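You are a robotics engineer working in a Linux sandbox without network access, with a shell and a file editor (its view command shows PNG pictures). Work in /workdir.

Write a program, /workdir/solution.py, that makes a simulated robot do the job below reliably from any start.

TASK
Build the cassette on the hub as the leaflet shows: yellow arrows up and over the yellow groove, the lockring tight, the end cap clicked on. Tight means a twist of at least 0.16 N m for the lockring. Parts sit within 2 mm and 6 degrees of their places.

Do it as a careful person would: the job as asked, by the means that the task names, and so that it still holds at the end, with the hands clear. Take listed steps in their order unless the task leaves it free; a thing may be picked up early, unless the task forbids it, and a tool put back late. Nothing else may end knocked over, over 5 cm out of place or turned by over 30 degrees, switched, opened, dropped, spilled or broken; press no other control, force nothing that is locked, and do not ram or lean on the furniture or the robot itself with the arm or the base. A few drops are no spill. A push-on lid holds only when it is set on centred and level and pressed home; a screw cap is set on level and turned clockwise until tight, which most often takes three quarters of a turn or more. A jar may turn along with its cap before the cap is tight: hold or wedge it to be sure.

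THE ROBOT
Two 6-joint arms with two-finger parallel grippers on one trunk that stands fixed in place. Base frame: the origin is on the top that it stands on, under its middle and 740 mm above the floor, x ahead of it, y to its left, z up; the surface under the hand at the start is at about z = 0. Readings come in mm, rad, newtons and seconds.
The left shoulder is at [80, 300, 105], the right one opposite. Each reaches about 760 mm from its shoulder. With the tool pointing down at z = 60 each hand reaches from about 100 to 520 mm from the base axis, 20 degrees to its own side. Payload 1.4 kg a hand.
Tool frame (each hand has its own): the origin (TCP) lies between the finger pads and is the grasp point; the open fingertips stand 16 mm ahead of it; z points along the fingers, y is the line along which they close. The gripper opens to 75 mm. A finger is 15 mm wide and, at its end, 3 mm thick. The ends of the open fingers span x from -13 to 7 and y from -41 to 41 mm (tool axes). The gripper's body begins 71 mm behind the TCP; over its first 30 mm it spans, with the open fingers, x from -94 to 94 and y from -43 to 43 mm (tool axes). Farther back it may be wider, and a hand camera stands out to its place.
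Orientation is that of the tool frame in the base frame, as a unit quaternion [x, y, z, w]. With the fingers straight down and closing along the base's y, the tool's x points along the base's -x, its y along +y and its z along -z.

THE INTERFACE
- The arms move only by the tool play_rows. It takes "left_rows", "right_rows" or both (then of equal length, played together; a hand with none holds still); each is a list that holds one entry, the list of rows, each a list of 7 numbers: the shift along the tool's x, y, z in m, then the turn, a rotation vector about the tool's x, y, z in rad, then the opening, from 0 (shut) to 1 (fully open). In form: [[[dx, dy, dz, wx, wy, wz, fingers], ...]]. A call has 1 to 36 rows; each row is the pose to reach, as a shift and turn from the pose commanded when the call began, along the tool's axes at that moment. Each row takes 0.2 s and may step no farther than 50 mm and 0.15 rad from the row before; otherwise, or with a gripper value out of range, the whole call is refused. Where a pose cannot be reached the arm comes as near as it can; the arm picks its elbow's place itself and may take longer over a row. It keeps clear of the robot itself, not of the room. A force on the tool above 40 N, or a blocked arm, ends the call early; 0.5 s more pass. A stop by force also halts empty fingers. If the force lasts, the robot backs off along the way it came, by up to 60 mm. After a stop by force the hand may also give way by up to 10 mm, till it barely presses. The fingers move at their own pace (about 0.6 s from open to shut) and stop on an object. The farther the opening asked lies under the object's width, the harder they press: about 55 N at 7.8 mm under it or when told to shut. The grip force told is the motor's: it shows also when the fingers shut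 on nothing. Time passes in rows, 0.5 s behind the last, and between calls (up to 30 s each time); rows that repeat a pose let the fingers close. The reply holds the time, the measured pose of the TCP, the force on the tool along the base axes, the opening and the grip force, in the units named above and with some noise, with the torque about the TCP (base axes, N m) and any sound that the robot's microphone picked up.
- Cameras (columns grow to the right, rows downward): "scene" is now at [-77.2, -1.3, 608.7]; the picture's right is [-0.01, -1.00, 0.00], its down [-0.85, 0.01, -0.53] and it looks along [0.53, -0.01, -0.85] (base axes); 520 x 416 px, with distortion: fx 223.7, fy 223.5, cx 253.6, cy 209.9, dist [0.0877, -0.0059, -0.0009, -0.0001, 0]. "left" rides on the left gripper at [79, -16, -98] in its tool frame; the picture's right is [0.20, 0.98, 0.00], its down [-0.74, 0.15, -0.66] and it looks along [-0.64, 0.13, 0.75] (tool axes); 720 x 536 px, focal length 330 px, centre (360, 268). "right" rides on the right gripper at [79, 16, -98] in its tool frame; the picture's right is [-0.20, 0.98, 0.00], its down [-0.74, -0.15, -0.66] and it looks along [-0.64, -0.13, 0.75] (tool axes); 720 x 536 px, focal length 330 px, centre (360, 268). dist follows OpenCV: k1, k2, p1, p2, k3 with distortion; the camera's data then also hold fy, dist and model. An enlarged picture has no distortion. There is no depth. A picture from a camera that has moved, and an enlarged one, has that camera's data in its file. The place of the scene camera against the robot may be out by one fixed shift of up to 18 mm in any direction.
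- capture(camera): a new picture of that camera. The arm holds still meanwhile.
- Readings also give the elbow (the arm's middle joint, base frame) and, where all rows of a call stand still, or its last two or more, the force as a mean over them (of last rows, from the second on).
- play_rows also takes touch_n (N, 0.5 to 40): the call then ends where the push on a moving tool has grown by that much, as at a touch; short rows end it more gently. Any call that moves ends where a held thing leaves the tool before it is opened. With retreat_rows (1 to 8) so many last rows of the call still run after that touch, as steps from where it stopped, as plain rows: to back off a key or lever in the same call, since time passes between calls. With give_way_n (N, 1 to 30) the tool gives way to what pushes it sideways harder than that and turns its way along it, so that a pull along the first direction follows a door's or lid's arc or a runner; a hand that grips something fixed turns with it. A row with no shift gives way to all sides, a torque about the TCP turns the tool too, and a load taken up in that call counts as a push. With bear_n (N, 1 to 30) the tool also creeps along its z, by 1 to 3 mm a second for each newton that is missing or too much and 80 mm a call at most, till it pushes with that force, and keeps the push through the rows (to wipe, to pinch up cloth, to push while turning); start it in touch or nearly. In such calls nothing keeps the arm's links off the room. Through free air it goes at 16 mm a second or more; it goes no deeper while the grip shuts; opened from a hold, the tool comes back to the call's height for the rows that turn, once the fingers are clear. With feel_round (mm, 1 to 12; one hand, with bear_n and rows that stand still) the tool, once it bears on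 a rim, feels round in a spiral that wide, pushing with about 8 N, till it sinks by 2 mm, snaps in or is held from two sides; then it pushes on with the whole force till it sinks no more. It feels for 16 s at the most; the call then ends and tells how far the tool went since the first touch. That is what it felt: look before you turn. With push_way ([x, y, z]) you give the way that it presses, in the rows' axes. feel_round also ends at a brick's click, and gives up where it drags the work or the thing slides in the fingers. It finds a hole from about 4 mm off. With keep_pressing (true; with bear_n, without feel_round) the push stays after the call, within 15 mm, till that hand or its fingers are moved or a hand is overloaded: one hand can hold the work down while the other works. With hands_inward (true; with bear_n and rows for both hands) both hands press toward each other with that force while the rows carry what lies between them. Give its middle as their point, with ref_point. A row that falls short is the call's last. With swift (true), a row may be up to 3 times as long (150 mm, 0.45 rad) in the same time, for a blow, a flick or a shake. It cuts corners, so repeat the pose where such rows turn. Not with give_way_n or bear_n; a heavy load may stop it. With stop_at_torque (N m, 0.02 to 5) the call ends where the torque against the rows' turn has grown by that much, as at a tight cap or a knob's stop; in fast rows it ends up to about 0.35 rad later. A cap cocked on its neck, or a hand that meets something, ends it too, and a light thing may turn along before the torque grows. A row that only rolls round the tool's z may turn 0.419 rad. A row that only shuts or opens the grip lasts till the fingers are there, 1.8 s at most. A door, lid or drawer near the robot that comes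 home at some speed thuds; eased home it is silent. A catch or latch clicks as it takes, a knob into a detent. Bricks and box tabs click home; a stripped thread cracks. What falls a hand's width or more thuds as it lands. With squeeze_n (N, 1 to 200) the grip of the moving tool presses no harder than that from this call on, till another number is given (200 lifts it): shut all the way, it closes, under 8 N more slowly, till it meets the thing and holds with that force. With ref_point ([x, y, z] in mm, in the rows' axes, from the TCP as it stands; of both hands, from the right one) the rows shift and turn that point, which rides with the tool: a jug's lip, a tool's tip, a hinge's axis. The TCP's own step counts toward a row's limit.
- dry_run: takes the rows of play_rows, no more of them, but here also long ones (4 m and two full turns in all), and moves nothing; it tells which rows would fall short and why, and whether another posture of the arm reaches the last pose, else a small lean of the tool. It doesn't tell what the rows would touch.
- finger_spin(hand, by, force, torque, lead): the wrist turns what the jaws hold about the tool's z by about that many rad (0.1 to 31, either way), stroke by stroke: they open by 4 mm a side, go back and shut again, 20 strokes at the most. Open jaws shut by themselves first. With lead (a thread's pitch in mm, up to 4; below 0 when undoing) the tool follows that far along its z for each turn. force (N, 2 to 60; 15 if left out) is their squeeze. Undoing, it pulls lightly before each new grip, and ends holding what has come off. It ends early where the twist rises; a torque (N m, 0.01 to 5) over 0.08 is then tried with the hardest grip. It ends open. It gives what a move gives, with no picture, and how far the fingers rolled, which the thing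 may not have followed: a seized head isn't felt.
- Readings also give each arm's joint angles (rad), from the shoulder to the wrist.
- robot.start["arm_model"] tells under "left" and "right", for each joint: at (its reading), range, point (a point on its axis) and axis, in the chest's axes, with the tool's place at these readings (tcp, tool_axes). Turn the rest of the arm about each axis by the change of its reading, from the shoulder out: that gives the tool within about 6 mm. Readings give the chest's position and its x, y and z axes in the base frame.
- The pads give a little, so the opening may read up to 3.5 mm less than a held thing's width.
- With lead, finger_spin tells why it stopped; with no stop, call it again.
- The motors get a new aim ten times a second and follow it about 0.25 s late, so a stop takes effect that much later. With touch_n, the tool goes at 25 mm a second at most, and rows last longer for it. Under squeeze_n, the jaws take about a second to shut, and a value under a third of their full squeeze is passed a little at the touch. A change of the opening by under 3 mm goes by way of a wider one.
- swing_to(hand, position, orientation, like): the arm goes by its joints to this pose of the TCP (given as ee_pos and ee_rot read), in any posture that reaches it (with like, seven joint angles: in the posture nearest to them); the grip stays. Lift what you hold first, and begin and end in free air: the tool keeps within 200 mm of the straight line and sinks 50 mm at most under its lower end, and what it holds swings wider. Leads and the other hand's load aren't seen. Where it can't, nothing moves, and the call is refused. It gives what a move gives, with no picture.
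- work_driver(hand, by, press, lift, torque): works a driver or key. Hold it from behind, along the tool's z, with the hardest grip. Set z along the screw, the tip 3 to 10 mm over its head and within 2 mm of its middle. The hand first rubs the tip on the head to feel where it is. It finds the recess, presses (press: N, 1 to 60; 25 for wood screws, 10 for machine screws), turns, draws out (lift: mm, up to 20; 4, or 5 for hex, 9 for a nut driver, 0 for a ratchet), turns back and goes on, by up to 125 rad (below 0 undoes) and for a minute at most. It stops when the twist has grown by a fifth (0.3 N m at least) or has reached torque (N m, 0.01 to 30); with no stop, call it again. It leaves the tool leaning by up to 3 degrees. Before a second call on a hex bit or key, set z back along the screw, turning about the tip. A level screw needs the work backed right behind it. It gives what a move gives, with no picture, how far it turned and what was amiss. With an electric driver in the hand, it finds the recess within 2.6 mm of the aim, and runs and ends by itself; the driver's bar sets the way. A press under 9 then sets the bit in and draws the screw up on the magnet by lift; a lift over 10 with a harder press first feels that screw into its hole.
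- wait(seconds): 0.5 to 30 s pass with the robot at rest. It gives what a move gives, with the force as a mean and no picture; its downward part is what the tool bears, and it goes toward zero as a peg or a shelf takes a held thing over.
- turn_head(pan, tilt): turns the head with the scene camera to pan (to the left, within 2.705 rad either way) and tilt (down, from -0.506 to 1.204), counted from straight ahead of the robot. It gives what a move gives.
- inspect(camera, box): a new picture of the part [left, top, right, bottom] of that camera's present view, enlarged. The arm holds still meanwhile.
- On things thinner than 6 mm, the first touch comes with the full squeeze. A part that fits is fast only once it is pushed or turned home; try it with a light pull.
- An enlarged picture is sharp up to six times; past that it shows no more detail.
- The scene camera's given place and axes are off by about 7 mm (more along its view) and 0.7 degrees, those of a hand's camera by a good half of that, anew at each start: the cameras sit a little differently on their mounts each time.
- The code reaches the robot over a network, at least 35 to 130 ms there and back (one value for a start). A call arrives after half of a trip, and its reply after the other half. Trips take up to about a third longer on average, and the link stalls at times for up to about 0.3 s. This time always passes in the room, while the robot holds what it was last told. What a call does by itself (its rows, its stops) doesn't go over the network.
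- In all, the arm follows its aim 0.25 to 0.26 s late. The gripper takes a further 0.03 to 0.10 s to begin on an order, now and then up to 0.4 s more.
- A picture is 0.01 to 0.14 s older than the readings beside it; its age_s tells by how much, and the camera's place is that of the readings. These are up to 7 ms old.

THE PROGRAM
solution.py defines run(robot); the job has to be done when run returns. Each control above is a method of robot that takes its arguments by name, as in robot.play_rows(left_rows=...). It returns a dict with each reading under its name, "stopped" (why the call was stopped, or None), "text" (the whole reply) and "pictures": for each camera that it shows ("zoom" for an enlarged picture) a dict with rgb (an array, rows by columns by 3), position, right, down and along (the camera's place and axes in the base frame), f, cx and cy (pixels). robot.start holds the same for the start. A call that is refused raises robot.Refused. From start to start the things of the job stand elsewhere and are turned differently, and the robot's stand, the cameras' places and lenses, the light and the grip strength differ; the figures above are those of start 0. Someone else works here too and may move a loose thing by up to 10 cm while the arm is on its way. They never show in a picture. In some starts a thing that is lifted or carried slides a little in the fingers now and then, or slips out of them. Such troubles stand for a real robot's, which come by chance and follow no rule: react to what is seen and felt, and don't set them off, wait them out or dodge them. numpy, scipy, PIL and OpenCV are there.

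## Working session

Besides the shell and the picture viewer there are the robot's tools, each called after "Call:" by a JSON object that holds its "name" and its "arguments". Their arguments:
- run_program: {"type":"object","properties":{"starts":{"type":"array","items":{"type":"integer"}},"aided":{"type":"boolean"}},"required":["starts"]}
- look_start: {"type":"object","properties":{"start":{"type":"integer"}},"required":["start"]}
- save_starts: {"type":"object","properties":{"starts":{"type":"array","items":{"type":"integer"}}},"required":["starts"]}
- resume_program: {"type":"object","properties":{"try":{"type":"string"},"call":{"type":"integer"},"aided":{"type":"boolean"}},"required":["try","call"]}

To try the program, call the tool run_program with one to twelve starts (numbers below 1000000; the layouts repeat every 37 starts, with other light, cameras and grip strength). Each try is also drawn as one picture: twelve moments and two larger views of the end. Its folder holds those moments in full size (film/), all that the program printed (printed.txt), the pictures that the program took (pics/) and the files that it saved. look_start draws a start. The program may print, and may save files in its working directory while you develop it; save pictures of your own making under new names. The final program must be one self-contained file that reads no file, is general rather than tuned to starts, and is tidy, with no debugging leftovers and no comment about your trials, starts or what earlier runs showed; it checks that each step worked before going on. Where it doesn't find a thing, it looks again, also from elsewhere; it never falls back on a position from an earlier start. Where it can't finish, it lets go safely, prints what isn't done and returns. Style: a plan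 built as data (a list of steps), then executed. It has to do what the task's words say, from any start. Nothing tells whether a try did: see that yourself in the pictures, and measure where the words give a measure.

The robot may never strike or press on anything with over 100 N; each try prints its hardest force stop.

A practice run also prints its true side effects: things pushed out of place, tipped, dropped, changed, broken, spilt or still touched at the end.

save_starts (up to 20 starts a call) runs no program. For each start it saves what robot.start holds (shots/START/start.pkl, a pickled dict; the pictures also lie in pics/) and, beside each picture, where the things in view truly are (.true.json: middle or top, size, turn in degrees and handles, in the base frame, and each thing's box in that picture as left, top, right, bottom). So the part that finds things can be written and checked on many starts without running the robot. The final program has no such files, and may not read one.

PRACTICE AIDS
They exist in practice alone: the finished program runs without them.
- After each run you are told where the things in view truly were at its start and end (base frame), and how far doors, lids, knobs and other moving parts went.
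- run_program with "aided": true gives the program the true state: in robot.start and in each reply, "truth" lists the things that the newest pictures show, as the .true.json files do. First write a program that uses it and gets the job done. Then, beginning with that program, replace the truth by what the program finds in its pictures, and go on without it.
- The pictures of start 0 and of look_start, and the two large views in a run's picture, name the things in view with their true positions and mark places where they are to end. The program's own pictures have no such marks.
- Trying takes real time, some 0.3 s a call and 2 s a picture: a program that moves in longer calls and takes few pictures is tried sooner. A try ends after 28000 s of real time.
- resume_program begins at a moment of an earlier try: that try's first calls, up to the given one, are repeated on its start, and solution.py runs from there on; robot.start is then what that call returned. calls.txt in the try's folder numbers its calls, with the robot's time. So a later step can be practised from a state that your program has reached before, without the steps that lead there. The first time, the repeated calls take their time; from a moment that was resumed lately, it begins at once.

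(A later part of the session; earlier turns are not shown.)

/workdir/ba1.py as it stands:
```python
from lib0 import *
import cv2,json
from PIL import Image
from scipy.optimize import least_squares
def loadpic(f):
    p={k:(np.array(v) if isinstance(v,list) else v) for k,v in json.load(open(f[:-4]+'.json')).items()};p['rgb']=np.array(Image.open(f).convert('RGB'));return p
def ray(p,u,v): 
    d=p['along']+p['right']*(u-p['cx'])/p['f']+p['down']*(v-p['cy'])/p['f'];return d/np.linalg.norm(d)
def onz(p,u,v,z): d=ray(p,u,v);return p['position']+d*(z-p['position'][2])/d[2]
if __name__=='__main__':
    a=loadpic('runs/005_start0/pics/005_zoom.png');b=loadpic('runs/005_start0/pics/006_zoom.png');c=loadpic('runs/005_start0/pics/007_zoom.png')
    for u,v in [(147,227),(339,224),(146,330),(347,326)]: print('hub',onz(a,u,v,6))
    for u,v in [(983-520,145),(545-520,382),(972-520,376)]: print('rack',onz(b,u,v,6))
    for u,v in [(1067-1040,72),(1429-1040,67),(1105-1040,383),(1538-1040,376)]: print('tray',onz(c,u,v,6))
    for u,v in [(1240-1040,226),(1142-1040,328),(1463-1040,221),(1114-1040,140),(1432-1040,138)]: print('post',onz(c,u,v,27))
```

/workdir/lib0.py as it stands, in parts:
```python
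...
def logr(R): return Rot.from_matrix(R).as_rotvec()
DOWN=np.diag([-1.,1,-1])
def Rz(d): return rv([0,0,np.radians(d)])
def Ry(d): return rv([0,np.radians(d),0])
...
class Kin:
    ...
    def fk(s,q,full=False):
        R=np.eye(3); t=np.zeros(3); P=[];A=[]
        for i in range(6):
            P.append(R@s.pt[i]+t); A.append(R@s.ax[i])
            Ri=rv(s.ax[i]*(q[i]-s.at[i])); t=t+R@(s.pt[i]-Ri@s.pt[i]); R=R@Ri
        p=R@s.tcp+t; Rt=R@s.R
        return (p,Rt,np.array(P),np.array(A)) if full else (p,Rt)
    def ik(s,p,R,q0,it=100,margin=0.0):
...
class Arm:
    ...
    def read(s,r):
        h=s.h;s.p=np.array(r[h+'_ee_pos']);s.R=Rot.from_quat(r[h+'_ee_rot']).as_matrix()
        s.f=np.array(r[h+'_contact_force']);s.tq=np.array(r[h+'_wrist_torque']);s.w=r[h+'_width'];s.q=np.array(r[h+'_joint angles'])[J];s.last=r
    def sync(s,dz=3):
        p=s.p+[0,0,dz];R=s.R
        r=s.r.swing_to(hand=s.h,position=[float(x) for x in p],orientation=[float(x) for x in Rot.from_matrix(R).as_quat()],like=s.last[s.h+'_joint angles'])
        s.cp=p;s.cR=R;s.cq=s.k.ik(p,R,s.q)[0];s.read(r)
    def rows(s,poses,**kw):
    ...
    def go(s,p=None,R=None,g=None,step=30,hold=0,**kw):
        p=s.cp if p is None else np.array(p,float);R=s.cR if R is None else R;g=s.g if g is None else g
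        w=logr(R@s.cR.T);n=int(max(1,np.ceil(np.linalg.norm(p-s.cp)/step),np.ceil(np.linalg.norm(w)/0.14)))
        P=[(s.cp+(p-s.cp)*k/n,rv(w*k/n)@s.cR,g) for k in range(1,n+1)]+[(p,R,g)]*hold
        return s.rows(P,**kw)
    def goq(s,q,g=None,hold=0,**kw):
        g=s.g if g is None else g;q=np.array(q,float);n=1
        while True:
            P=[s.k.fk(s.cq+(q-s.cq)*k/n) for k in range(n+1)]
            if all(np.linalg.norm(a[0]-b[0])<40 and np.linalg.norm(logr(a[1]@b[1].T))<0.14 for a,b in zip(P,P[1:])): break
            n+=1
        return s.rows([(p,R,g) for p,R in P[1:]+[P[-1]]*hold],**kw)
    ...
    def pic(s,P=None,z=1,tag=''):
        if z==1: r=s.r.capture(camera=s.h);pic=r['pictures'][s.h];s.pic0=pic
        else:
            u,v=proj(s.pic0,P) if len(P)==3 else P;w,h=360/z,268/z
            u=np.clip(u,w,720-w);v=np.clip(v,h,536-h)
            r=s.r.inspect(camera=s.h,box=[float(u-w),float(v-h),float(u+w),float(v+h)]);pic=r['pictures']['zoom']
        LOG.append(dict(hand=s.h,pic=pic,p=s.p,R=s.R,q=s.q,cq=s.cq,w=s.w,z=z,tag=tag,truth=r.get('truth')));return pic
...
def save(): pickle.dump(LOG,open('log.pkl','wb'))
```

View /workdir/pics/m.png

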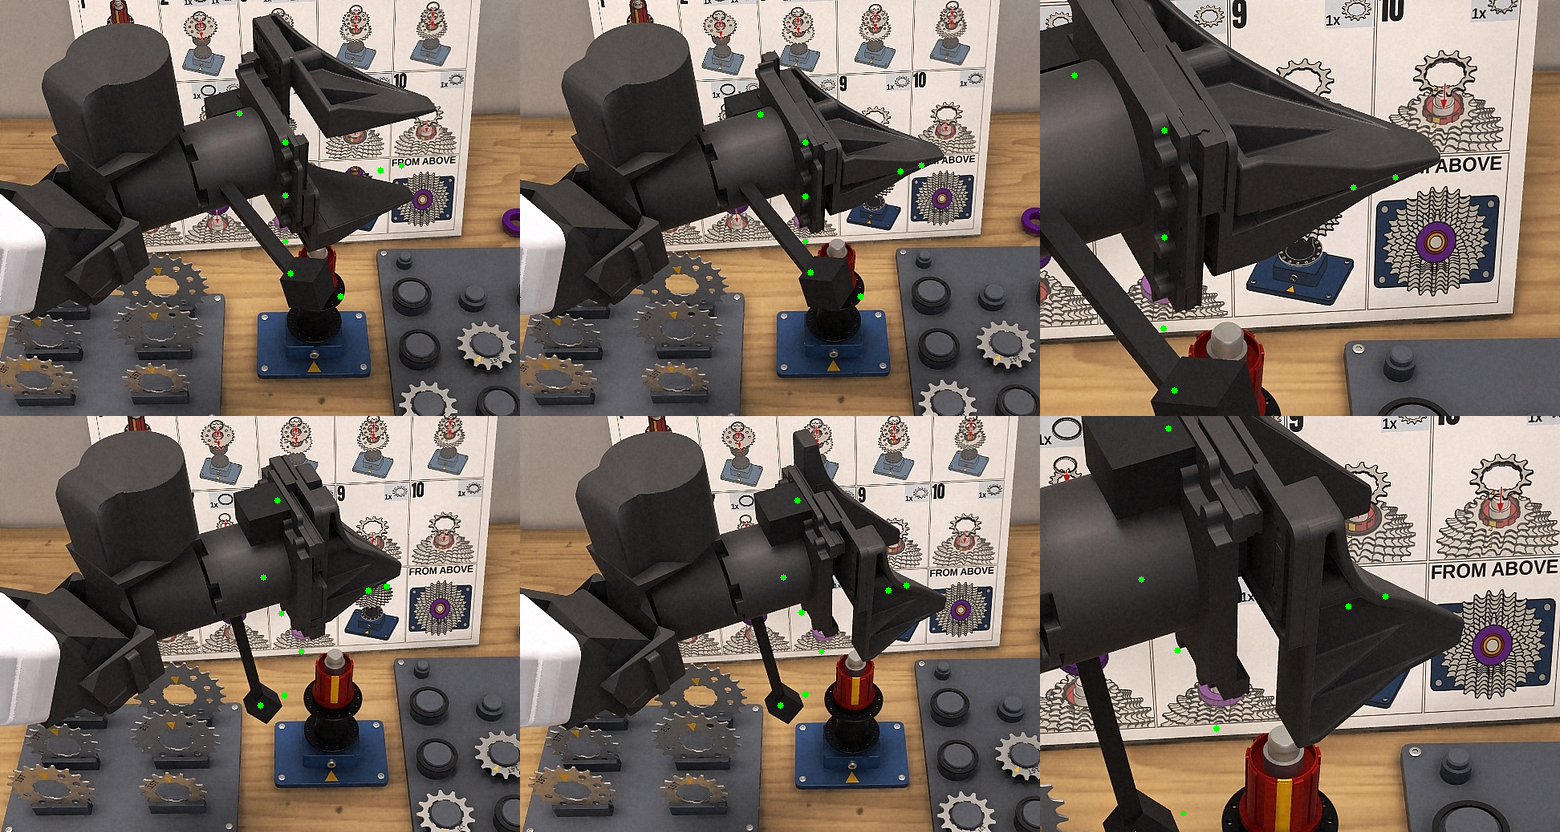

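```bash
cd /workdir
cat lib0.py > solution.py; cat >> solution.py <<'EOF'
def run(robot):
    A=Arm(robot,'right');A.sync()
    A.goq([A.q[0],0,1.5,1.2,1.57,0])
    q0,e=A.k.ik(np.array([340,-60,190]),Rz(30)@Ry(-25)@DOWN,[.7,.3,1.3,1.1,1.57,0]);A.goq(q0,hold=2)
    D=[]
    def st(d,tag,hold=0):
        p,R=A.k.fk(q0+np.array(d)/1000);A.rows([(p,R,1)]*(1+hold));D.append((tag,np.array(d,float),1000*(A.k.ik(A.p,A.R,A.q)[0]-q0),1000*(A.q-q0),A.p-p,A.f,A.last['clock']))
    for a in list(range(0,40,4))+list(range(40,-40,-4))+list(range(-40,1,4)): st([a]*6,'all')
    for i in range(5):
        st([0]*6,'hold',4)
    r=robot.wait(seconds=5);A.read(r);st([0]*6,'wait')
    for j in range(6):
        for a in (5,10,15,20,30,20,10,0,-10,-20,-10,0): st(np.eye(6)[j]*a,'j%d'%j)
    pickle.dump(D,open('D.pkl','wb'))
EOF
```

```text
(no output)
```

Call:
{"name": "run_program", "arguments": {"starts": [0]}}

```text
start 0: the program ran to its end; ended at 110 s after 123 calls; force stops 0; side effects: none; picture: runs/011_start0/film.png
truly, at the start (base frame, mm): twenty-five tooth sprocket middle [387.0, 243.0, 61.0], turned 90.0 degrees; cassette spacer middle [256.0, -210.0, 25.0], turned -90.0 degrees; twenty-three tooth sprocket middle [388.0, 128.0, 57.0], turned 90.0 degrees; cassette spacer middle [256.0, -350.0, 25.0], turned -90.0 degrees; twenty-one tooth sprocket middle [333.0, 128.0, 53.0], turned 90.0 degrees; cassette spacer middle [328.0, -140.0, 25.0], turned -90.0 degrees; nineteen tooth sprocket middle [278.0, 243.0, 49.0], turned 90.0 degrees; cassette spacer middle [328.0, -280.0, 25.0], turned -90.0 degrees; seventeen tooth sprocket middle [333.0, 243.0, 44.0], turned 90.0 degrees; cassette spacer middle [400.0, -140.0, 25.0], turned -90.0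 degrees; fifteen tooth sprocket middle [278.0, 128.0, 40.0], turned 90.0 degrees; cassette spacer middle [400.0, -280.0, 25.0], turned -90.0 degrees; fourteen tooth sprocket middle [328.0, -210.0, 25.0], turned -122.0 degrees; cassette spacer middle [400.0, -350.0, 25.0], turned -90.0 degrees; thirteen tooth sprocket middle [256.0, -140.0, 25.0], turned -99.0 degrees; twelve tooth sprocket middle [328.0, -350.0, 26.0], turned -76.0 degrees
truly, at the end (base frame, mm): twenty-five tooth sprocket middle [387.0, 243.0, 61.0], turned 90.0 degrees; cassette spacer middle [256.0, -210.0, 25.0], turned -90.0 degrees; twenty-three tooth sprocket middle [388.0, 128.0, 57.0], turned 90.0 degrees; cassette spacer middle [256.0, -350.0, 25.0], turned -90.0 degrees; twenty-one tooth sprocket middle [333.0, 128.0, 53.0], turned 90.0 degrees; cassette spacer middle [328.0, -140.0, 25.0], turned -90.0 degrees; nineteen tooth sprocket middle [278.0, 243.0, 49.0], turned 90.0 degrees; cassette spacer middle [328.0, -280.0, 25.0], turned -90.0 degrees; seventeen tooth sprocket middle [333.0, 243.0, 44.0], turned 90.0 degrees; cassette spacer middle [400.0, -140.0, 25.0], turned -90.0 degrees; fifteen tooth sprocket middle [278.0, 128.0, 40.0], turned 90.0 degrees; cassette spacer middle [400.0, -280.0, 25.0], turned -90.0 degrees; fourteen tooth sprocket middle [328.0, -210.0, 25.0], turned -122.0 degrees; cassette spacer middle [400.0, -350.0, 25.0], turned -90.0 degrees; thirteen tooth sprocket middle [256.0, -140.0, 25.0], turned -99.0 degrees; twelve tooth sprocket middle [328.0, -350.0, 26.0], turned -76.0 degrees
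```

```bash
cd /workdir; python3 -c "import matplotlib; print(matplotlib.__version__)"; python3 - <<'EOF'
import pickle,numpy as np
np.set_printoptions(precision=1,suppress=True,linewidth=160)
D=pickle.load(open('runs/011_start0/D.pkl','rb'))
for i,d in enumerate(D):
    if (d[0]=='all' and i%2==0) or d[0] in('hold','wait'): print(d[0],d[1][0],d[2],d[4],round(d[6],1))
for j in range(6):
    print(j,[ (int(d[1][j]),round(float(d[2][j]),1)) for d in D if d[0]=='j%d'%j])
for d in D:
    if d[0]=='j2':print(d[1][2],d[2],d[4])
EOF
```

```text
all 0.0 [-3.9  4.3 -6.4  0.2 -5.3 -3.4] [1.5 0.4 0.4] 5.4
all 8.0 [ 3.8 11.2 -1.9  8.6  4.8  6. ] [2.1 0.4 1.8] 7.0
all 16.0 [10.8 15.9 11.3 16.7  7.1  6.9] [ 1.  -0.2  1.3] 8.6
all 24.0 [22.4 22.8 19.1 27.6 19.7 20.4] [-0.  -0.1  1.6] 10.2
all 32.0 [32.7 30.  30.  32.7 30.4 33.2] [-0.3  0.5  1.2] 11.8
all 40.0 [40.6 41.1 37.7 45.8 39.3 42.7] [-0.9 -0.3  0.1] 13.4
all 32.0 [38.6 36.2 35.4 36.3 37.5 35.4] [-2.1  0.2 -2.5] 15.0
all 24.0 [29.4 29.  26.5 25.9 26.3 31.4] [-1.6  1.  -2.5] 16.6
all 16.0 [23.8 23.4 14.3 20.2 23.3 18.1] [-1.2  1.2 -2.2] 18.4
all 8.0 [14.7 14.7  8.  13.5 16.6 18.5] [-1.5  0.6 -2.6] 19.9
all 0.0 [-0.2  9.1  0.9  5.   2.7  4.3] [-0.2 -0.6 -3.7] 21.6
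all -8.0 [-5.  -3.2 -0.4 -9.5 -0.4 -4.7] [-0.4 -0.3 -3.9] 23.2
all -16.0 [-17.7  -4.9 -21.4  -8.6 -11.4 -14.8] [ 1.  -0.9 -2.8] 24.8
all -24.0 [-22.1 -22.1 -18.3 -27.6 -20.9 -20.3] [-0.1  0.4 -2.2] 26.4
all -32.0 [-27.5 -21.9 -29.  -28.9 -23.7 -28.3] [-0.4  0.3 -4.8] 28.0
all -40.0 [-40.6 -36.1 -32.9 -38.3 -40.4 -39.4] [-0.7 -0.7 -3.9] 29.6
all -32.0 [-33.8 -27.2 -44.3 -23.  -34.7 -37.3] [ 0.5 -0.2  1.5] 31.2
all -24.0 [-28.5 -28.6 -23.8 -26.1 -31.6 -29.3] [ 0.4 -0.5  1.7] 32.8
all -16.0 [-19.9 -24.6 -10.6 -20.7 -23.8 -20.4] [-0.3 -0.7  1.6] 34.4
all -8.0 [ -9.4 -14.3  -3.6 -11.8 -12.8 -10. ] [-0.5 -0.1  1.1] 36.1
all 0.0 [-2.2 -2.6  0.  -0.  -2.  -2.5] [ 0.2 -0.6  0.9] 37.7
hold 0.0 [-2.2 -2.6  0.  -0.  -2.  -2.5] [ 0.2 -0.6  0.9] 39.3
hold 0.0 [-2.2 -2.6  0.  -0.  -2.  -2.5] [ 0.2 -0.6  0.9] 40.9
hold 0.0 [-2.2 -2.6  0.  -0.  -2.  -2.5] [ 0.2 -0.6  0.9] 42.5
hold 0.0 [-2.  -2.4 -0.3  0.  -1.9 -2.3] [ 0.2 -0.5  0.9] 44.1
hold 0.0 [-2.  -2.3 -0.8  0.4 -1.9 -2.3] [ 0.2 -0.5  1. ] 45.7
wait 0.0 [-1.7 -2.  -1.1  0.5 -1.8 -2.1] [ 0.2 -0.4  1. ] 52.1
0 [(5, 2.9), (10, 11.2), (15, 14.0), (20, 19.4), (30, 26.3), (20, 19.8), (10, 8.6), (0, 2.3), (-10, -7.8), (-20, -18.7), (-10, -13.2), (0, -3.0)]
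1 [(5, 2.1), (10, 3.1), (15, 13.7), (20, 12.5), (30, 22.5), (20, 24.2), (10, 16.7), (0, 5.0), (-10, -5.9), (-20, -13.7), (-10, -13.4), (0, -6.1)]
2 [(5, 13.5), (10, 7.0), (15, 14.3), (20, 24.7), (30, 31.2), (20, 28.9), (10, 9.7), (0, 11.2), (-10, 0.9), (-20, -12.2), (-10, -5.3), (0, -4.5)]
3 [(5, 4.2), (10, 3.2), (15, 19.5), (20, 14.0), (30, 18.0), (20, 19.7), (10, 10.7), (0, 0.6), (-10, -8.3), (-20, -14.4), (-10, -13.6), (0, -4.3)]
4 [(5, 2.4), (10, 3.4), (15, 14.0), (20, 13.9), (30, 22.3), (20, 20.7), (10, 12.1), (0, 4.1), (-10, -7.7), (-20, -10.6), (-10, -11.5), (0, 2.0)]
5 [(5, 2.8), (10, 9.1), (15, 11.4), (20, 11.8), (30, 25.6), (20, 23.0), (10, 14.1), (0, 4.6), (-10, -0.3), (-20, -14.7), (-10, -11.0), (0, -5.0)]
5.0 [-1.4 -7.1 13.5 -4.7 -1.6 -1.6] [-0.5 -0.9  0.1]
10.0 [ 2.1 -0.3  7.   4.6 -0.4  0.6] [-1.   0.3  0.7]
15.0 [-1.3 -2.3 14.3 -1.  -1.8 -2.5] [ 0.3 -0.1  1.1]
20.0 [ 0.3 -0.  24.7 -3.3 -4.3 -3.3] [-0.5  0.5 -1.2]
30.0 [-1.1 -0.5 31.2  0.6 -2.5 -2.2] [-0.3 -0.3 -0.2]
20.0 [-1.6 -0.3 28.9  0.8 -1.9 -2.9] [-1.1 -1.5 -2.6]
10.0 [-0.1  0.5  9.7  0.9 -1.7 -3.3] [-0.2 -0.  -0.2]
0.0 [ 0.3 -1.4 11.2 -5.2  0.  -0.2] [-0.7 -0.5 -2.6]
-10.0 [ 1.5 -1.8  0.9 -5.4  1.2 -0.2] [-0.8 -0.3 -2.4]
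-20.0 [ -1.8  -0.7 -12.2  -3.8  -1.7  -1.9] [-0.1 -0.7 -1.9]
-10.0 [-5.4 -0.5 -5.3 -5.4 -5.3 -2. ] [ 1.1 -0.7 -1. ]
0.0 [-2.5  2.  -4.5 -2.  -0.9 -1.2] [1.6 0.3 0.8]Traceback (most recent call last):
  File "<string>", line 1, in <module>
    import matplotlib; print(matplotlib.__version__)
    ^^^^^^^^^^^^^^^^^
ModuleNotFoundError: No module named 'matplotlib'
```

```bash
cd /workdir; cat lib0.py > solution.py; cat >> solution.py <<'EOF'
def run(robot):
    A=Arm(robot,'right');A.sync()
    A.goq([A.q[0],0,1.5,1.2,1.57,0])
    p0=np.array([340,-60,190.]);R0=Rz(30)@Ry(-25)@DOWN
    q0,e=A.k.ik(p0,R0,[.7,.3,1.3,1.1,1.57,0]);A.goq(q0,hold=2)
    D=[]
    def rec(tag): D.append((tag,A.cp-p0,A.p-p0,np.degrees(logr(A.R@R0.T)),1000*(A.k.ik(A.p,A.R,A.q)[0]-A.cq),A.f,A.last['clock']))
    for ax in (0,1,2):
        for a in list(np.arange(0,2.1,.25))+list(np.arange(1.75,-2.1,-.25)):
            A.go(p0+np.eye(3)[ax]*a);rec('ax%d'%ax)
    for t in range(4):
        A.go(p0+[0,0,15]);rec('up')
        A.go(p0,step=[15,5,2,1][t],hold=[0,2,2,2][t]);rec('down%d'%t)
        for k in range(5):
            A.go(A.cp+.6*(p0-A.p));rec('fix')
    for t in range(3):
        A.go(p0+[0,0,10]);rec('up')
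        for k in range(9,-1,-1): A.go(p0+[0,0,k]);rec('desc')
    pickle.dump(D,open('D.pkl','wb'))
EOF
```

```text
(no output)
```

Call:
{"name": "run_program", "arguments": {"starts": [0]}}

```text
start 0: the program ran to its end; ended at 119 s after 139 calls; force stops 0; side effects: none; picture: runs/012_start0/film.png
truly, at the start (base frame, mm): twenty-five tooth sprocket middle [387.0, 243.0, 61.0], turned 90.0 degrees; cassette spacer middle [256.0, -210.0, 25.0], turned -90.0 degrees; twenty-three tooth sprocket middle [388.0, 128.0, 57.0], turned 90.0 degrees; cassette spacer middle [256.0, -350.0, 25.0], turned -90.0 degrees; twenty-one tooth sprocket middle [333.0, 128.0, 53.0], turned 90.0 degrees; cassette spacer middle [328.0, -140.0, 25.0], turned -90.0 degrees; nineteen tooth sprocket middle [278.0, 243.0, 49.0], turned 90.0 degrees; cassette spacer middle [328.0, -280.0, 25.0], turned -90.0 degrees; seventeen tooth sprocket middle [333.0, 243.0, 44.0], turned 90.0 degrees; cassette spacer middle [400.0, -140.0, 25.0], turned -90.0 degrees; fifteen tooth sprocket middle [278.0, 128.0, 40.0], turned 90.0 degrees; cassette spacer middle [400.0, -280.0, 25.0], turned -90.0 degrees; fourteen tooth sprocket middle [328.0, -210.0, 25.0], turned -122.0 degrees; cassette spacer middle [400.0, -350.0, 25.0], turned -90.0 degrees; thirteen tooth sprocket middle [256.0, -140.0, 25.0], turned -99.0 degrees; twelve tooth sprocket middle [328.0, -350.0, 26.0], turned -76.0 degrees
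truly, at the end (base frame, mm): twenty-five tooth sprocket middle [387.0, 243.0, 61.0], turned 90.0 degrees; cassette spacer middle [256.0, -210.0, 25.0], turned -90.0 degrees; twenty-three tooth sprocket middle [388.0, 128.0, 57.0], turned 90.0 degrees; cassette spacer middle [256.0, -350.0, 25.0], turned -90.0 degrees; twenty-one tooth sprocket middle [333.0, 128.0, 53.0], turned 90.0 degrees; cassette spacer middle [328.0, -140.0, 25.0], turned -90.0 degrees; nineteen tooth sprocket middle [278.0, 243.0, 49.0], turned 90.0 degrees; cassette spacer middle [328.0, -280.0, 25.0], turned -90.0 degrees; seventeen tooth sprocket middle [333.0, 243.0, 44.0], turned 90.0 degrees; cassette spacer middle [400.0, -140.0, 25.0], turned -90.0 degrees; fifteen tooth sprocket middle [278.0, 128.0, 40.0], turned 90.0 degrees; cassette spacer middle [400.0, -280.0, 25.0], turned -90.0 degrees; fourteen tooth sprocket middle [328.0, -210.0, 25.0], turned -122.0 degrees; cassette spacer middle [400.0, -350.0, 25.0], turned -90.0 degrees; thirteen tooth sprocket middle [256.0, -140.0, 25.0], turned -99.0 degrees; twelve tooth sprocket middle [328.0, -350.0, 26.0], turned -76.0 degrees
```

```bash
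cd /workdir; python3 - <<'EOF'
import pickle,numpy as np
np.set_printoptions(precision=1,suppress=True,linewidth=160)
D=pickle.load(open('runs/012_start0/D.pkl','rb'))
for ax in range(3): 
    print(ax,'cmd',np.array([d[1][ax] for d in D if d[0]=='ax%d'%ax]))
    for k in range(3): print('   ',np.array([d[2][k] for d in D if d[0]=='ax%d'%ax]))
for d in D[75:115]: print(d[0],d[1],d[2],d[3],d[4])
EOF
```

```text
0 cmd [ 0.   0.2  0.5  0.8  1.   1.2  1.5  1.8  2.   1.8  1.5  1.2  1.   0.8  0.5  0.2  0.  -0.2 -0.5 -0.8 -1.  -1.2 -1.5 -1.8 -2. ]
    [ 2.2  2.3  1.9  2.   2.   1.8  2.   2.   2.   2.   1.7  1.8  1.2  0.4  0.   0.2  0.2  0.   0.   0.   0.4 -0.3 -0.6 -0.6 -0.2]
    [0.4 0.5 0.7 0.5 0.5 0.7 0.6 0.6 0.6 0.6 0.8 0.7 0.7 1.2 1.7 1.5 1.5 1.6 1.6 1.6 1.4 0.7 1.1 1.  0.6]
    [ 0.5  0.5  1.   1.1  1.1  1.1  1.   1.   1.   1.   1.2  1.  -0.2 -0.2  0.   0.   0.  -0.1 -0.1 -0.1 -0.1 -1.1 -1.1 -1.1 -1.1]
1 cmd [ 0.   0.2  0.5  0.8  1.   1.2  1.5  1.8  2.   1.8  1.5  1.2  1.   0.8  0.5  0.2  0.  -0.2 -0.5 -0.8 -1.  -1.2 -1.5 -1.8 -2. ]
    [ 0.2  0.   0.1 -0.1 -0.1  0.2 -0.1  0.   0.   0.   0.1  0.1  0.1  0.1  0.1  0.7  0.6  0.6  0.6  0.6  0.4  0.3 -0.7 -0.7 -0.7]
    [ 0.7  0.8  0.8  1.3  1.2  0.9  1.2  1.6  1.7  1.6  1.4  1.4  1.4  1.4  1.4  0.6  0.7  0.7  0.7  0.2 -0.4 -0.4 -0.3 -0.3 -0.3]
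    [-1.  -1.1 -1.1 -1.4 -1.4 -1.4 -1.4 -0.6 -0.6 -0.6 -0.6 -0.6 -0.6 -0.6 -0.6 -1.1 -1.1 -1.1 -1.1 -1.1 -1.6 -1.6 -0.7 -0.7 -0.7]
2 cmd [ 0.   0.2  0.5  0.8  1.   1.2  1.5  1.8  2.   1.8  1.5  1.2  1.   0.8  0.5  0.2  0.  -0.2 -0.5 -0.8 -1.  -1.2 -1.5 -1.8 -2. ]
    [-0.7 -0.7 -0.5 -0.8 -0.5 -0.5 -0.5 -0.2 -0.2 -0.6 -0.5 -0.5 -0.5 -0.5 -0.5 -0.3 -0.4 -0.4 -0.4 -1.2 -1.1 -1.1 -1.1 -1.4 -1.3]
    [-0.1 -0.1 -0.5 -0.1  0.1  0.4  0.5  0.1  0.1  0.6  0.5  0.6  0.6  0.6  0.6  0.  -0.4 -0.3 -0.3 -0.4 -0.5 -0.5 -0.5  0.7  0.3]
    [-0.7 -0.6  0.1  0.9  1.4  1.3  1.3  1.3  1.3  1.4  1.4  1.4  1.4  1.4  1.4  1.3  1.5  0.4  0.4 -1.2 -1.4 -1.4 -1.3 -1.5 -1.3]
up [ 0.  0. 15.] [-2.  -0.5 16.5] [ 0.4 -0.1  0.4] [  0.2 -12.8  10.7  -5.   -6.4  -3.9]
down0 [0. 0. 0.] [-0.4 -0.6 -1.3] [-0.1  0.3  0.2] [-1.9  1.5  2.2  1.7 -3.9 -3.4]
fix [0.2 0.4 0.8] [-0.9  0.2 -1.3] [-0.2  0.4  0.3] [ 0.2  1.5  4.8  1.  -4.3 -3.2]
fix [0.8 0.2 1.6] [-0.9  0.2 -1.3] [-0.2  0.4  0.3] [ 1.5 -0.5 10.4 -2.5 -3.8 -2. ]
fix [1.3 0.1 2.3] [0.7 0.3 0.2] [0.  0.2 0.2] [-0.2 -0.6  8.7 -5.2 -4.1 -1.8]
fix [ 0.9 -0.1  2.2] [0.7 0.4 0.2] [0.  0.2 0.2] [-0.4  1.5  5.8 -4.4 -4.2 -1.9]
fix [ 0.5 -0.3  2.1] [0.7 0.4 0.2] [0.  0.2 0.2] [-0.6  3.5  2.9 -3.6 -4.3 -2.2]
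up [ 0.  0. 15.] [-0.4  0.1 15.7] [ 0.5 -0.2  0.2] [ -1.2  -9.3  10.4 -10.1  -5.7  -3.5]
down1 [0. 0. 0.] [-0.4  0.  -1.4] [-0.2  0.5  0.1] [-1.   5.1 -2.3  4.8 -4.3 -1.8]
fix [0.2 0.  0.8] [-0.4  0.  -1.4] [-0.2  0.5  0.1] [-0.6  3.6  2.9  1.1 -4.1 -1.4]
fix [0.5 0.  1.7] [-0.4  0.1 -1.3] [-0.2  0.5  0.1] [ 0.1  2.4  7.4 -2.1 -3.8 -0.8]
fix [ 0.7 -0.1  2.5] [ 0.6 -0.2  0.8] [-0.1  0.3  0.2] [-1.4  3.1  1.7  0.6 -3.7 -3. ]
fix [0.4 0.1 2. ] [ 0.7 -0.2  0.8] [-0.1  0.3  0.2] [-2.5  4.6 -2.   2.7 -4.1 -4. ]
fix [-0.1  0.2  1.5] [0.2 0.3 0.8] [-0.1  0.3  0.3] [-1.5  6.  -5.7  5.  -4.2 -5. ]
up [ 0.  0. 15.] [ 0.1  0.1 17.5] [ 0.5 -0.2  0.2] [-2.2 -5.4 -1.7 -1.9 -6.1 -4.4]
down2 [0. 0. 0.] [-0.9  0.  -0.6] [-0.2  0.4  0.3] [ 0.   4.1 -4.3  7.4 -4.4 -3.3]
fix [0.5 0.  0.4] [-0.8 -0.1 -0.7] [-0.2  0.4  0.3] [ 0.7  2.1 -0.1  5.3 -4.1 -2.7]
fix [1.  0.1 0.8] [-0.4 -0.4 -0.6] [-0.2  0.5  0.1] [-0.   0.9  2.6  4.2 -3.9 -1. ]
fix [1.3 0.3 1.1] [ 0.4 -0.3  0.6] [0.  0.4 0.1] [-1.9 -0.2  1.2  3.4 -5.2 -1.2]
fix [1.  0.5 0.8] [-0.2  0.6  1. ] [0.  0.2 0.2] [ 0.9 -0.2 -1.5  4.6 -3.7 -0.8]
fix [1.1 0.1 0.2] [ 0.5 -0.2  1.1] [0.  0.2 0.1] [-1.3  1.  -5.7  7.4 -4.1 -0.9]
up [ 0.  0. 15.] [ 0.3 -0.2 15.5] [ 0.3 -0.   0.1] [-3.3 -3.4  3.  -4.  -6.  -2.8]
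down3 [0. 0. 0.] [-0.4  0.3 -0.8] [-0.2  0.5  0.1] [-0.4  6.5 -6.4  7.5 -4.1 -1.2]
fix [ 0.2 -0.2  0.5] [-1.  -0.1  0. ] [-0.1  0.3  0.1] [ 1.2  2.  -2.   5.9 -2.6 -0. ]
fix [ 0.8 -0.1  0.5] [-0.8  0.1 -0.1] [-0.1  0.3  0.2] [ 2.4  0.7  0.1  4.9 -2.1  0.5]
fix [ 1.3 -0.2  0.5] [-0.5 -0.1 -0.2] [-0.1  0.4  0. ] [ 2.3 -0.1  1.6  4.5 -1.7  2.8]
fix [ 1.6 -0.1  0.7] [ 0.  -0.4 -0.2] [-0.1  0.3  0.1] [ 1.2 -1.   3.3  3.2 -2.2  1.3]
fix [1.6 0.1 0.8] [ 0.  -0.4 -0.2] [-0.1  0.3  0.1] [ 0.7 -1.7  4.7  2.6 -2.4  0.8]
up [ 0.  0. 10.] [-0.9 -0.2 11.9] [ 0.2 -0.2  0.2] [ 0.5 -6.5  1.2 -0.1 -2.3 -2.4]
desc [0. 0. 9.] [-0.7 -0.1 11.4] [ 0.2 -0.1  0.2] [-0.2 -3.3 -5.2  4.7 -3.4 -2.7]
desc [0. 0. 8.] [-1.   0.  10.4] [ 0.2 -0.1  0.2] [ 0.7 -3.9 -4.4  4.6 -3.  -2. ]
desc [0. 0. 7.] [-0.7  0.1  8.8] [ 0.2 -0.1  0.2] [ 0.3 -3.5 -2.4  2.2 -3.2 -2.3]
desc [0. 0. 6.] [-1.   0.9  7.8] [ 0.2 -0.1  0.3] [ 2.7 -2.1 -4.1  2.7 -2.6 -2. ]
desc [0. 0. 5.] [-0.1  0.   6. ] [0.2 0.1 0.1] [-1.6 -0.8 -2.8  2.  -4.4 -1.4]
desc [0. 0. 4.] [-0.2  0.   6. ] [0.1 0.1 0.1] [ -1.    2.6 -11.7  10.   -3.2  -0.9]
desc [0. 0. 3.] [-0.2  0.2  3.2] [0.  0.2 0.2] [-0.9  3.1 -5.2  4.9 -4.4 -2.5]
desc [0. 0. 2.] [-0.3 -0.2  1.4] [-0.1  0.3  0.2] [-1.2  3.5 -3.1  5.  -3.6 -2.8]
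desc [0. 0. 1.] [-0.6  0.3  0.2] [-0.2  0.5  0.1] [ 0.   5.9 -5.7  7.4 -3.9 -0.9]
desc [0. 0. 0.] [-0.5  0.3 -1.7] [-0.2  0.5  0.1] [-0.2  5.3 -1.3  3.6 -4.  -1.1]
up [ 0.  0. 10.] [-1.2  0.1  9.8] [0.2 0.1 0.2] [ 0.8 -5.1  7.2 -3.5 -3.8 -1.1]
```

```bash
cd /workdir
cat > top.py <<'EOF'
from ba1 import *
SH={4:(0,-300),35:(0,-300),8:(0,-250),28:(0,-250),15:(0,-350),19:(0,-350),27:(0,-350),6:(-50,-350),7:(-50,-350),22:(-100,-350),12:(-150,-350)}
def projd(p,P):
    d=P-p['position'];z=d@p['along'];x=d@p['right']/z;y=d@p['down']/z
    if 'dist' in p:
        k=p['dist'];r=x*x+y*y;s=1+k[0]*r+k[1]*r*r;x,y=x*s,y*s
    return np.stack([p['cx']+p['f']*x,p['cy']+p.get('fy',p['f'])*y],-1)
if __name__=='__main__':
  ims=[]
  for s in range(37):
    p=pickle.load(open(f'shots/{s}/start.pkl','rb'))['pictures']['scene'];sh=SH.get(s,(0,0))
    X,Y=np.meshgrid(np.arange(580,110,-2.),np.arange(220,-500,-2.),indexing='ij');uv=(projd(p,np.stack([X+sh[0],Y+sh[1],0*X+8],-1))-.5).astype(np.float32)
    im=cv2.remap(p['rgb'],uv[...,0],uv[...,1],cv2.INTER_CUBIC);cv2.putText(im,str(s),(4,228),0,.7,(0,255,0),2);ims.append(im)
  ims+=[0*im]*3
  Image.fromarray(np.vstack([np.hstack(ims[i:i+5]) for i in range(0,40,5)])).save('pics/m.png')
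EOF
python3 top.py
```

```text
(no output)
```

View /workdir/pics/m.png

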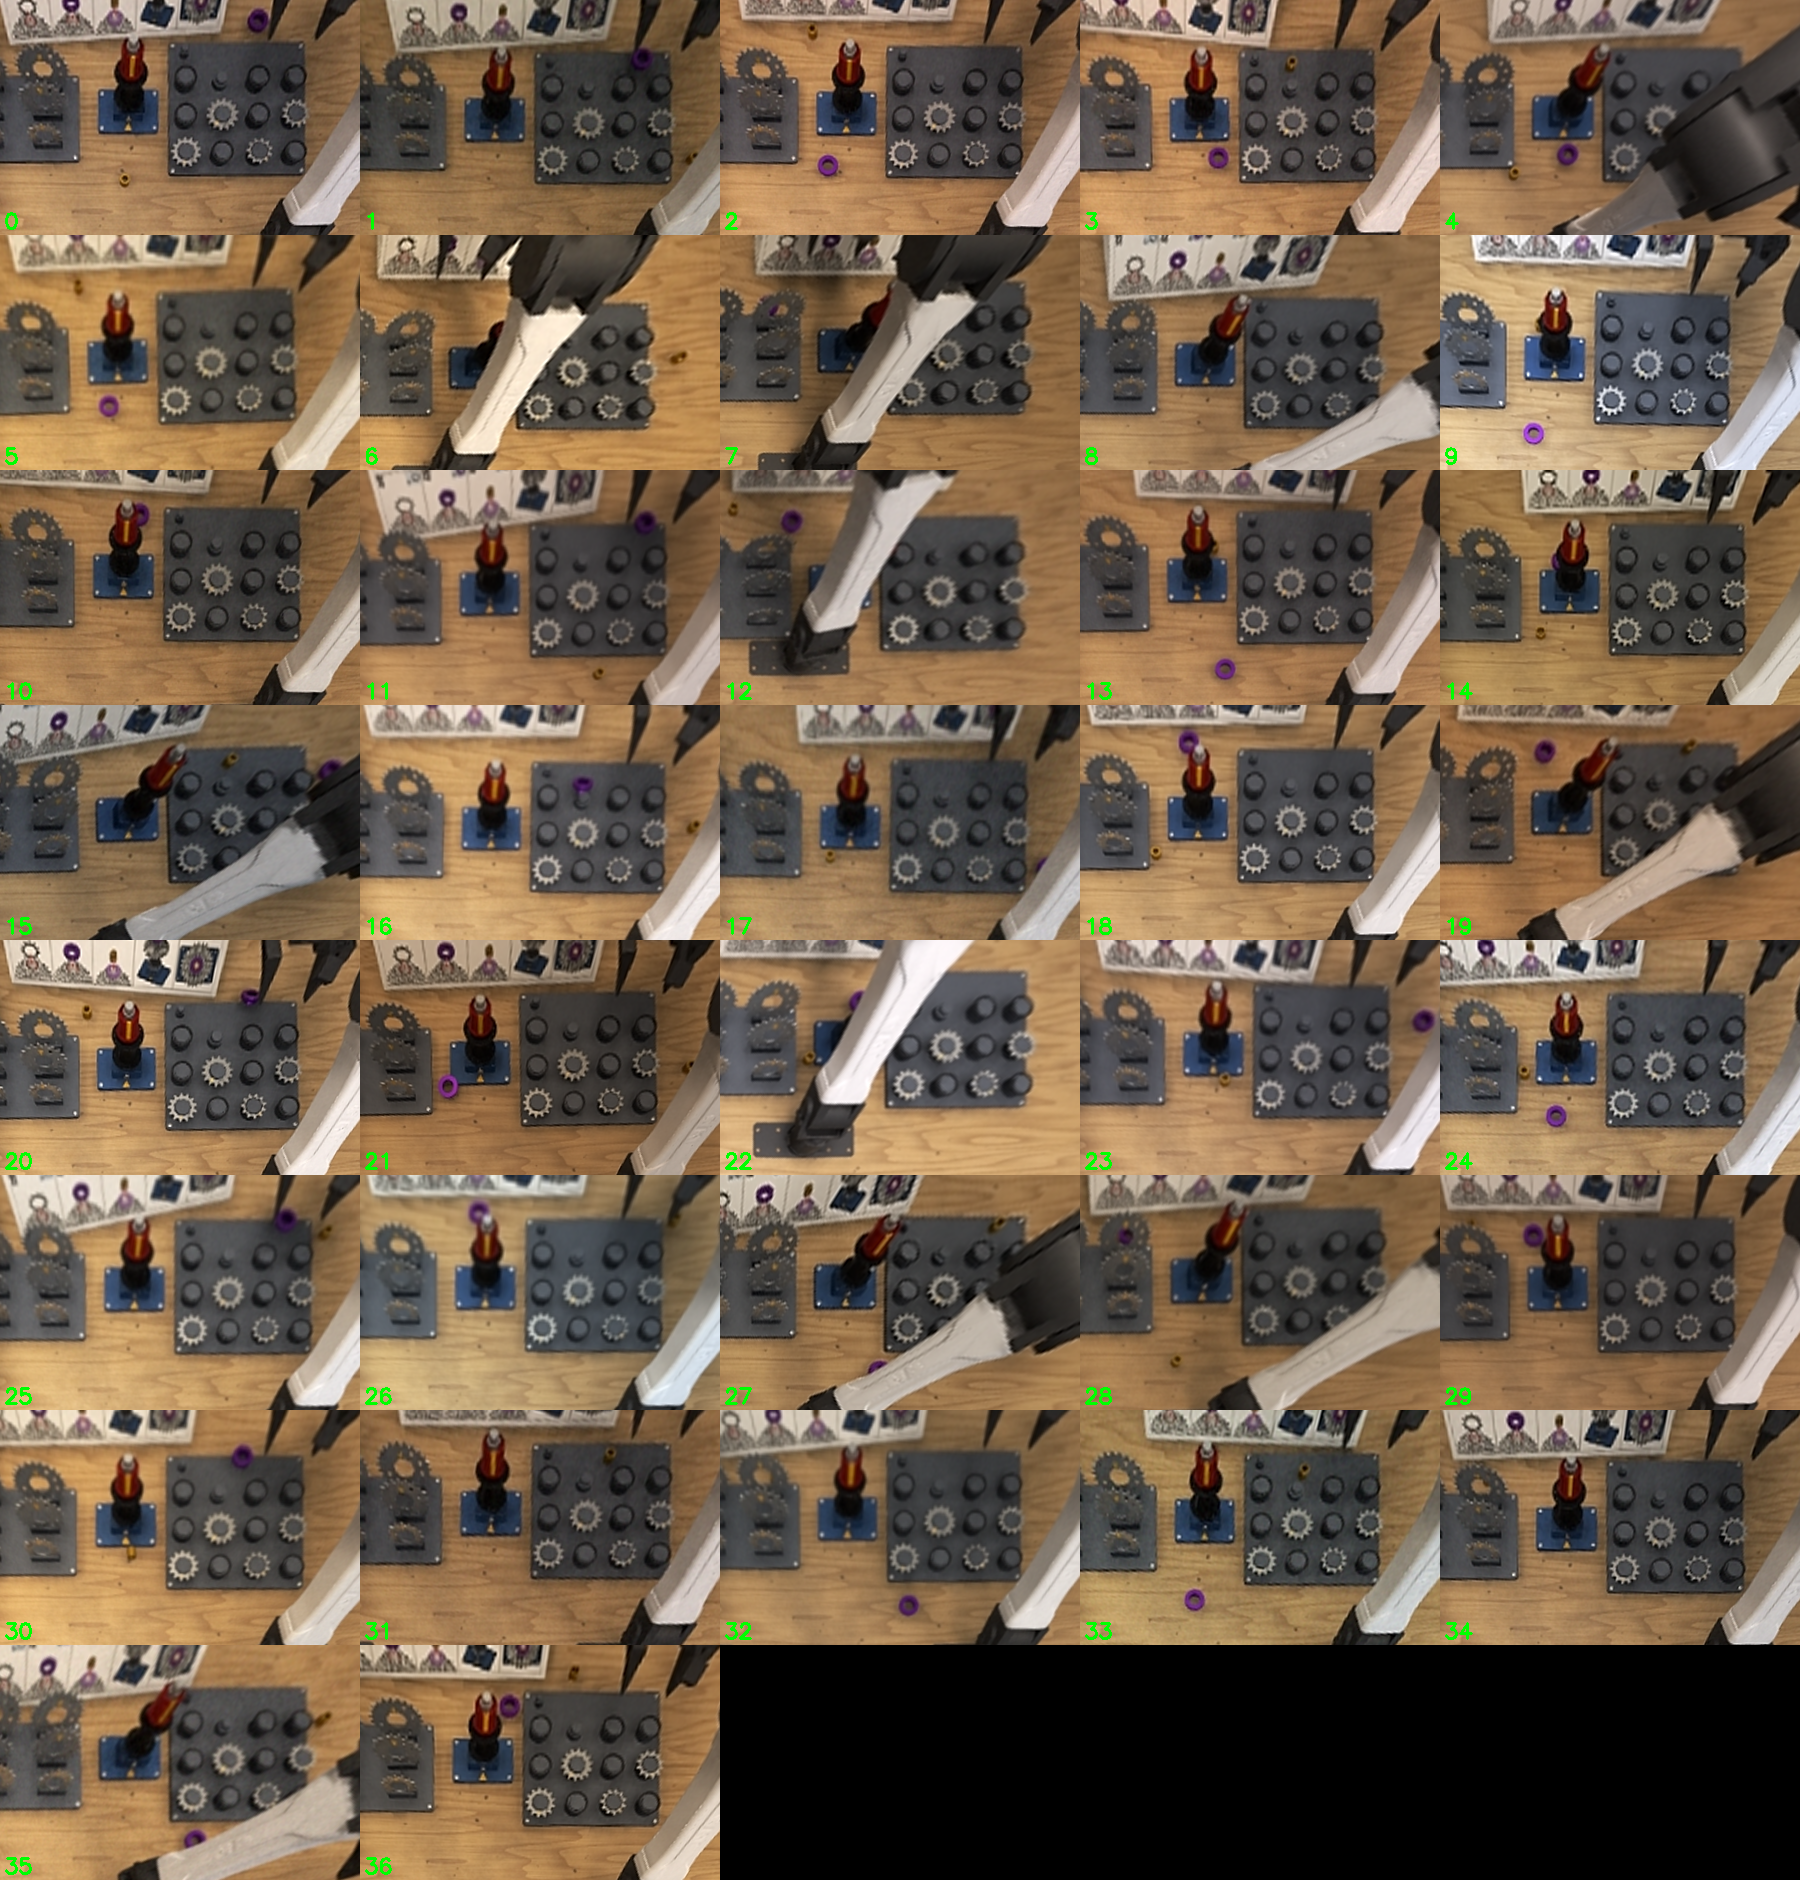

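```bash
cd /workdir
python3 - <<'EOF'
from ba1 import *
ims=[]
for s in range(6):
    st=pickle.load(open(f'shots/{s}/start.pkl','rb'))
    for h in('right','left'):
        p=st['pictures'][h];R=Rot.from_quat(st[h+'_ee_rot']).as_matrix()
        if s<3: print(h,R.T@(p['position']-st[h+'_ee_pos']),np.round(R.T@p['along'],3).tolist(),p['f'])
    ims.append(cv2.resize(st['pictures']['right']['rgb'][190:290,240:500],None,fx=2,fy=2,interpolation=cv2.INTER_CUBIC))
L=pickle.load(open('runs/010_start0/log.pkl','rb'));P=[l['pic']['rgb'] for l in L if l['hand']=='left']
top=np.vstack([np.hstack(ims[:3]),np.hstack(ims[3:])]);b=np.hstack(P[1:3]);b=np.pad(b,((0,0),(0,top.shape[1]-b.shape[1]),(0,0)))
Image.fromarray(np.vstack([top,b])).save('pics/m.png')
EOF
```

```text
right [ 79.6   16.3  -98.66] [-0.644, -0.135, 0.753] 330.4
left [ 78.14 -15.59 -97.94] [-0.644, 0.133, 0.754] 330.4
right [ 78.84  17.35 -98.68] [-0.644, -0.133, 0.753] 330.4
left [ 77.88 -16.64 -98.15] [-0.642, 0.135, 0.755] 330.4
right [ 79.4   15.97 -98.49] [-0.644, -0.131, 0.754] 330.4
left [ 78.38 -15.5  -98.39] [-0.643, 0.134, 0.754] 330.4
```

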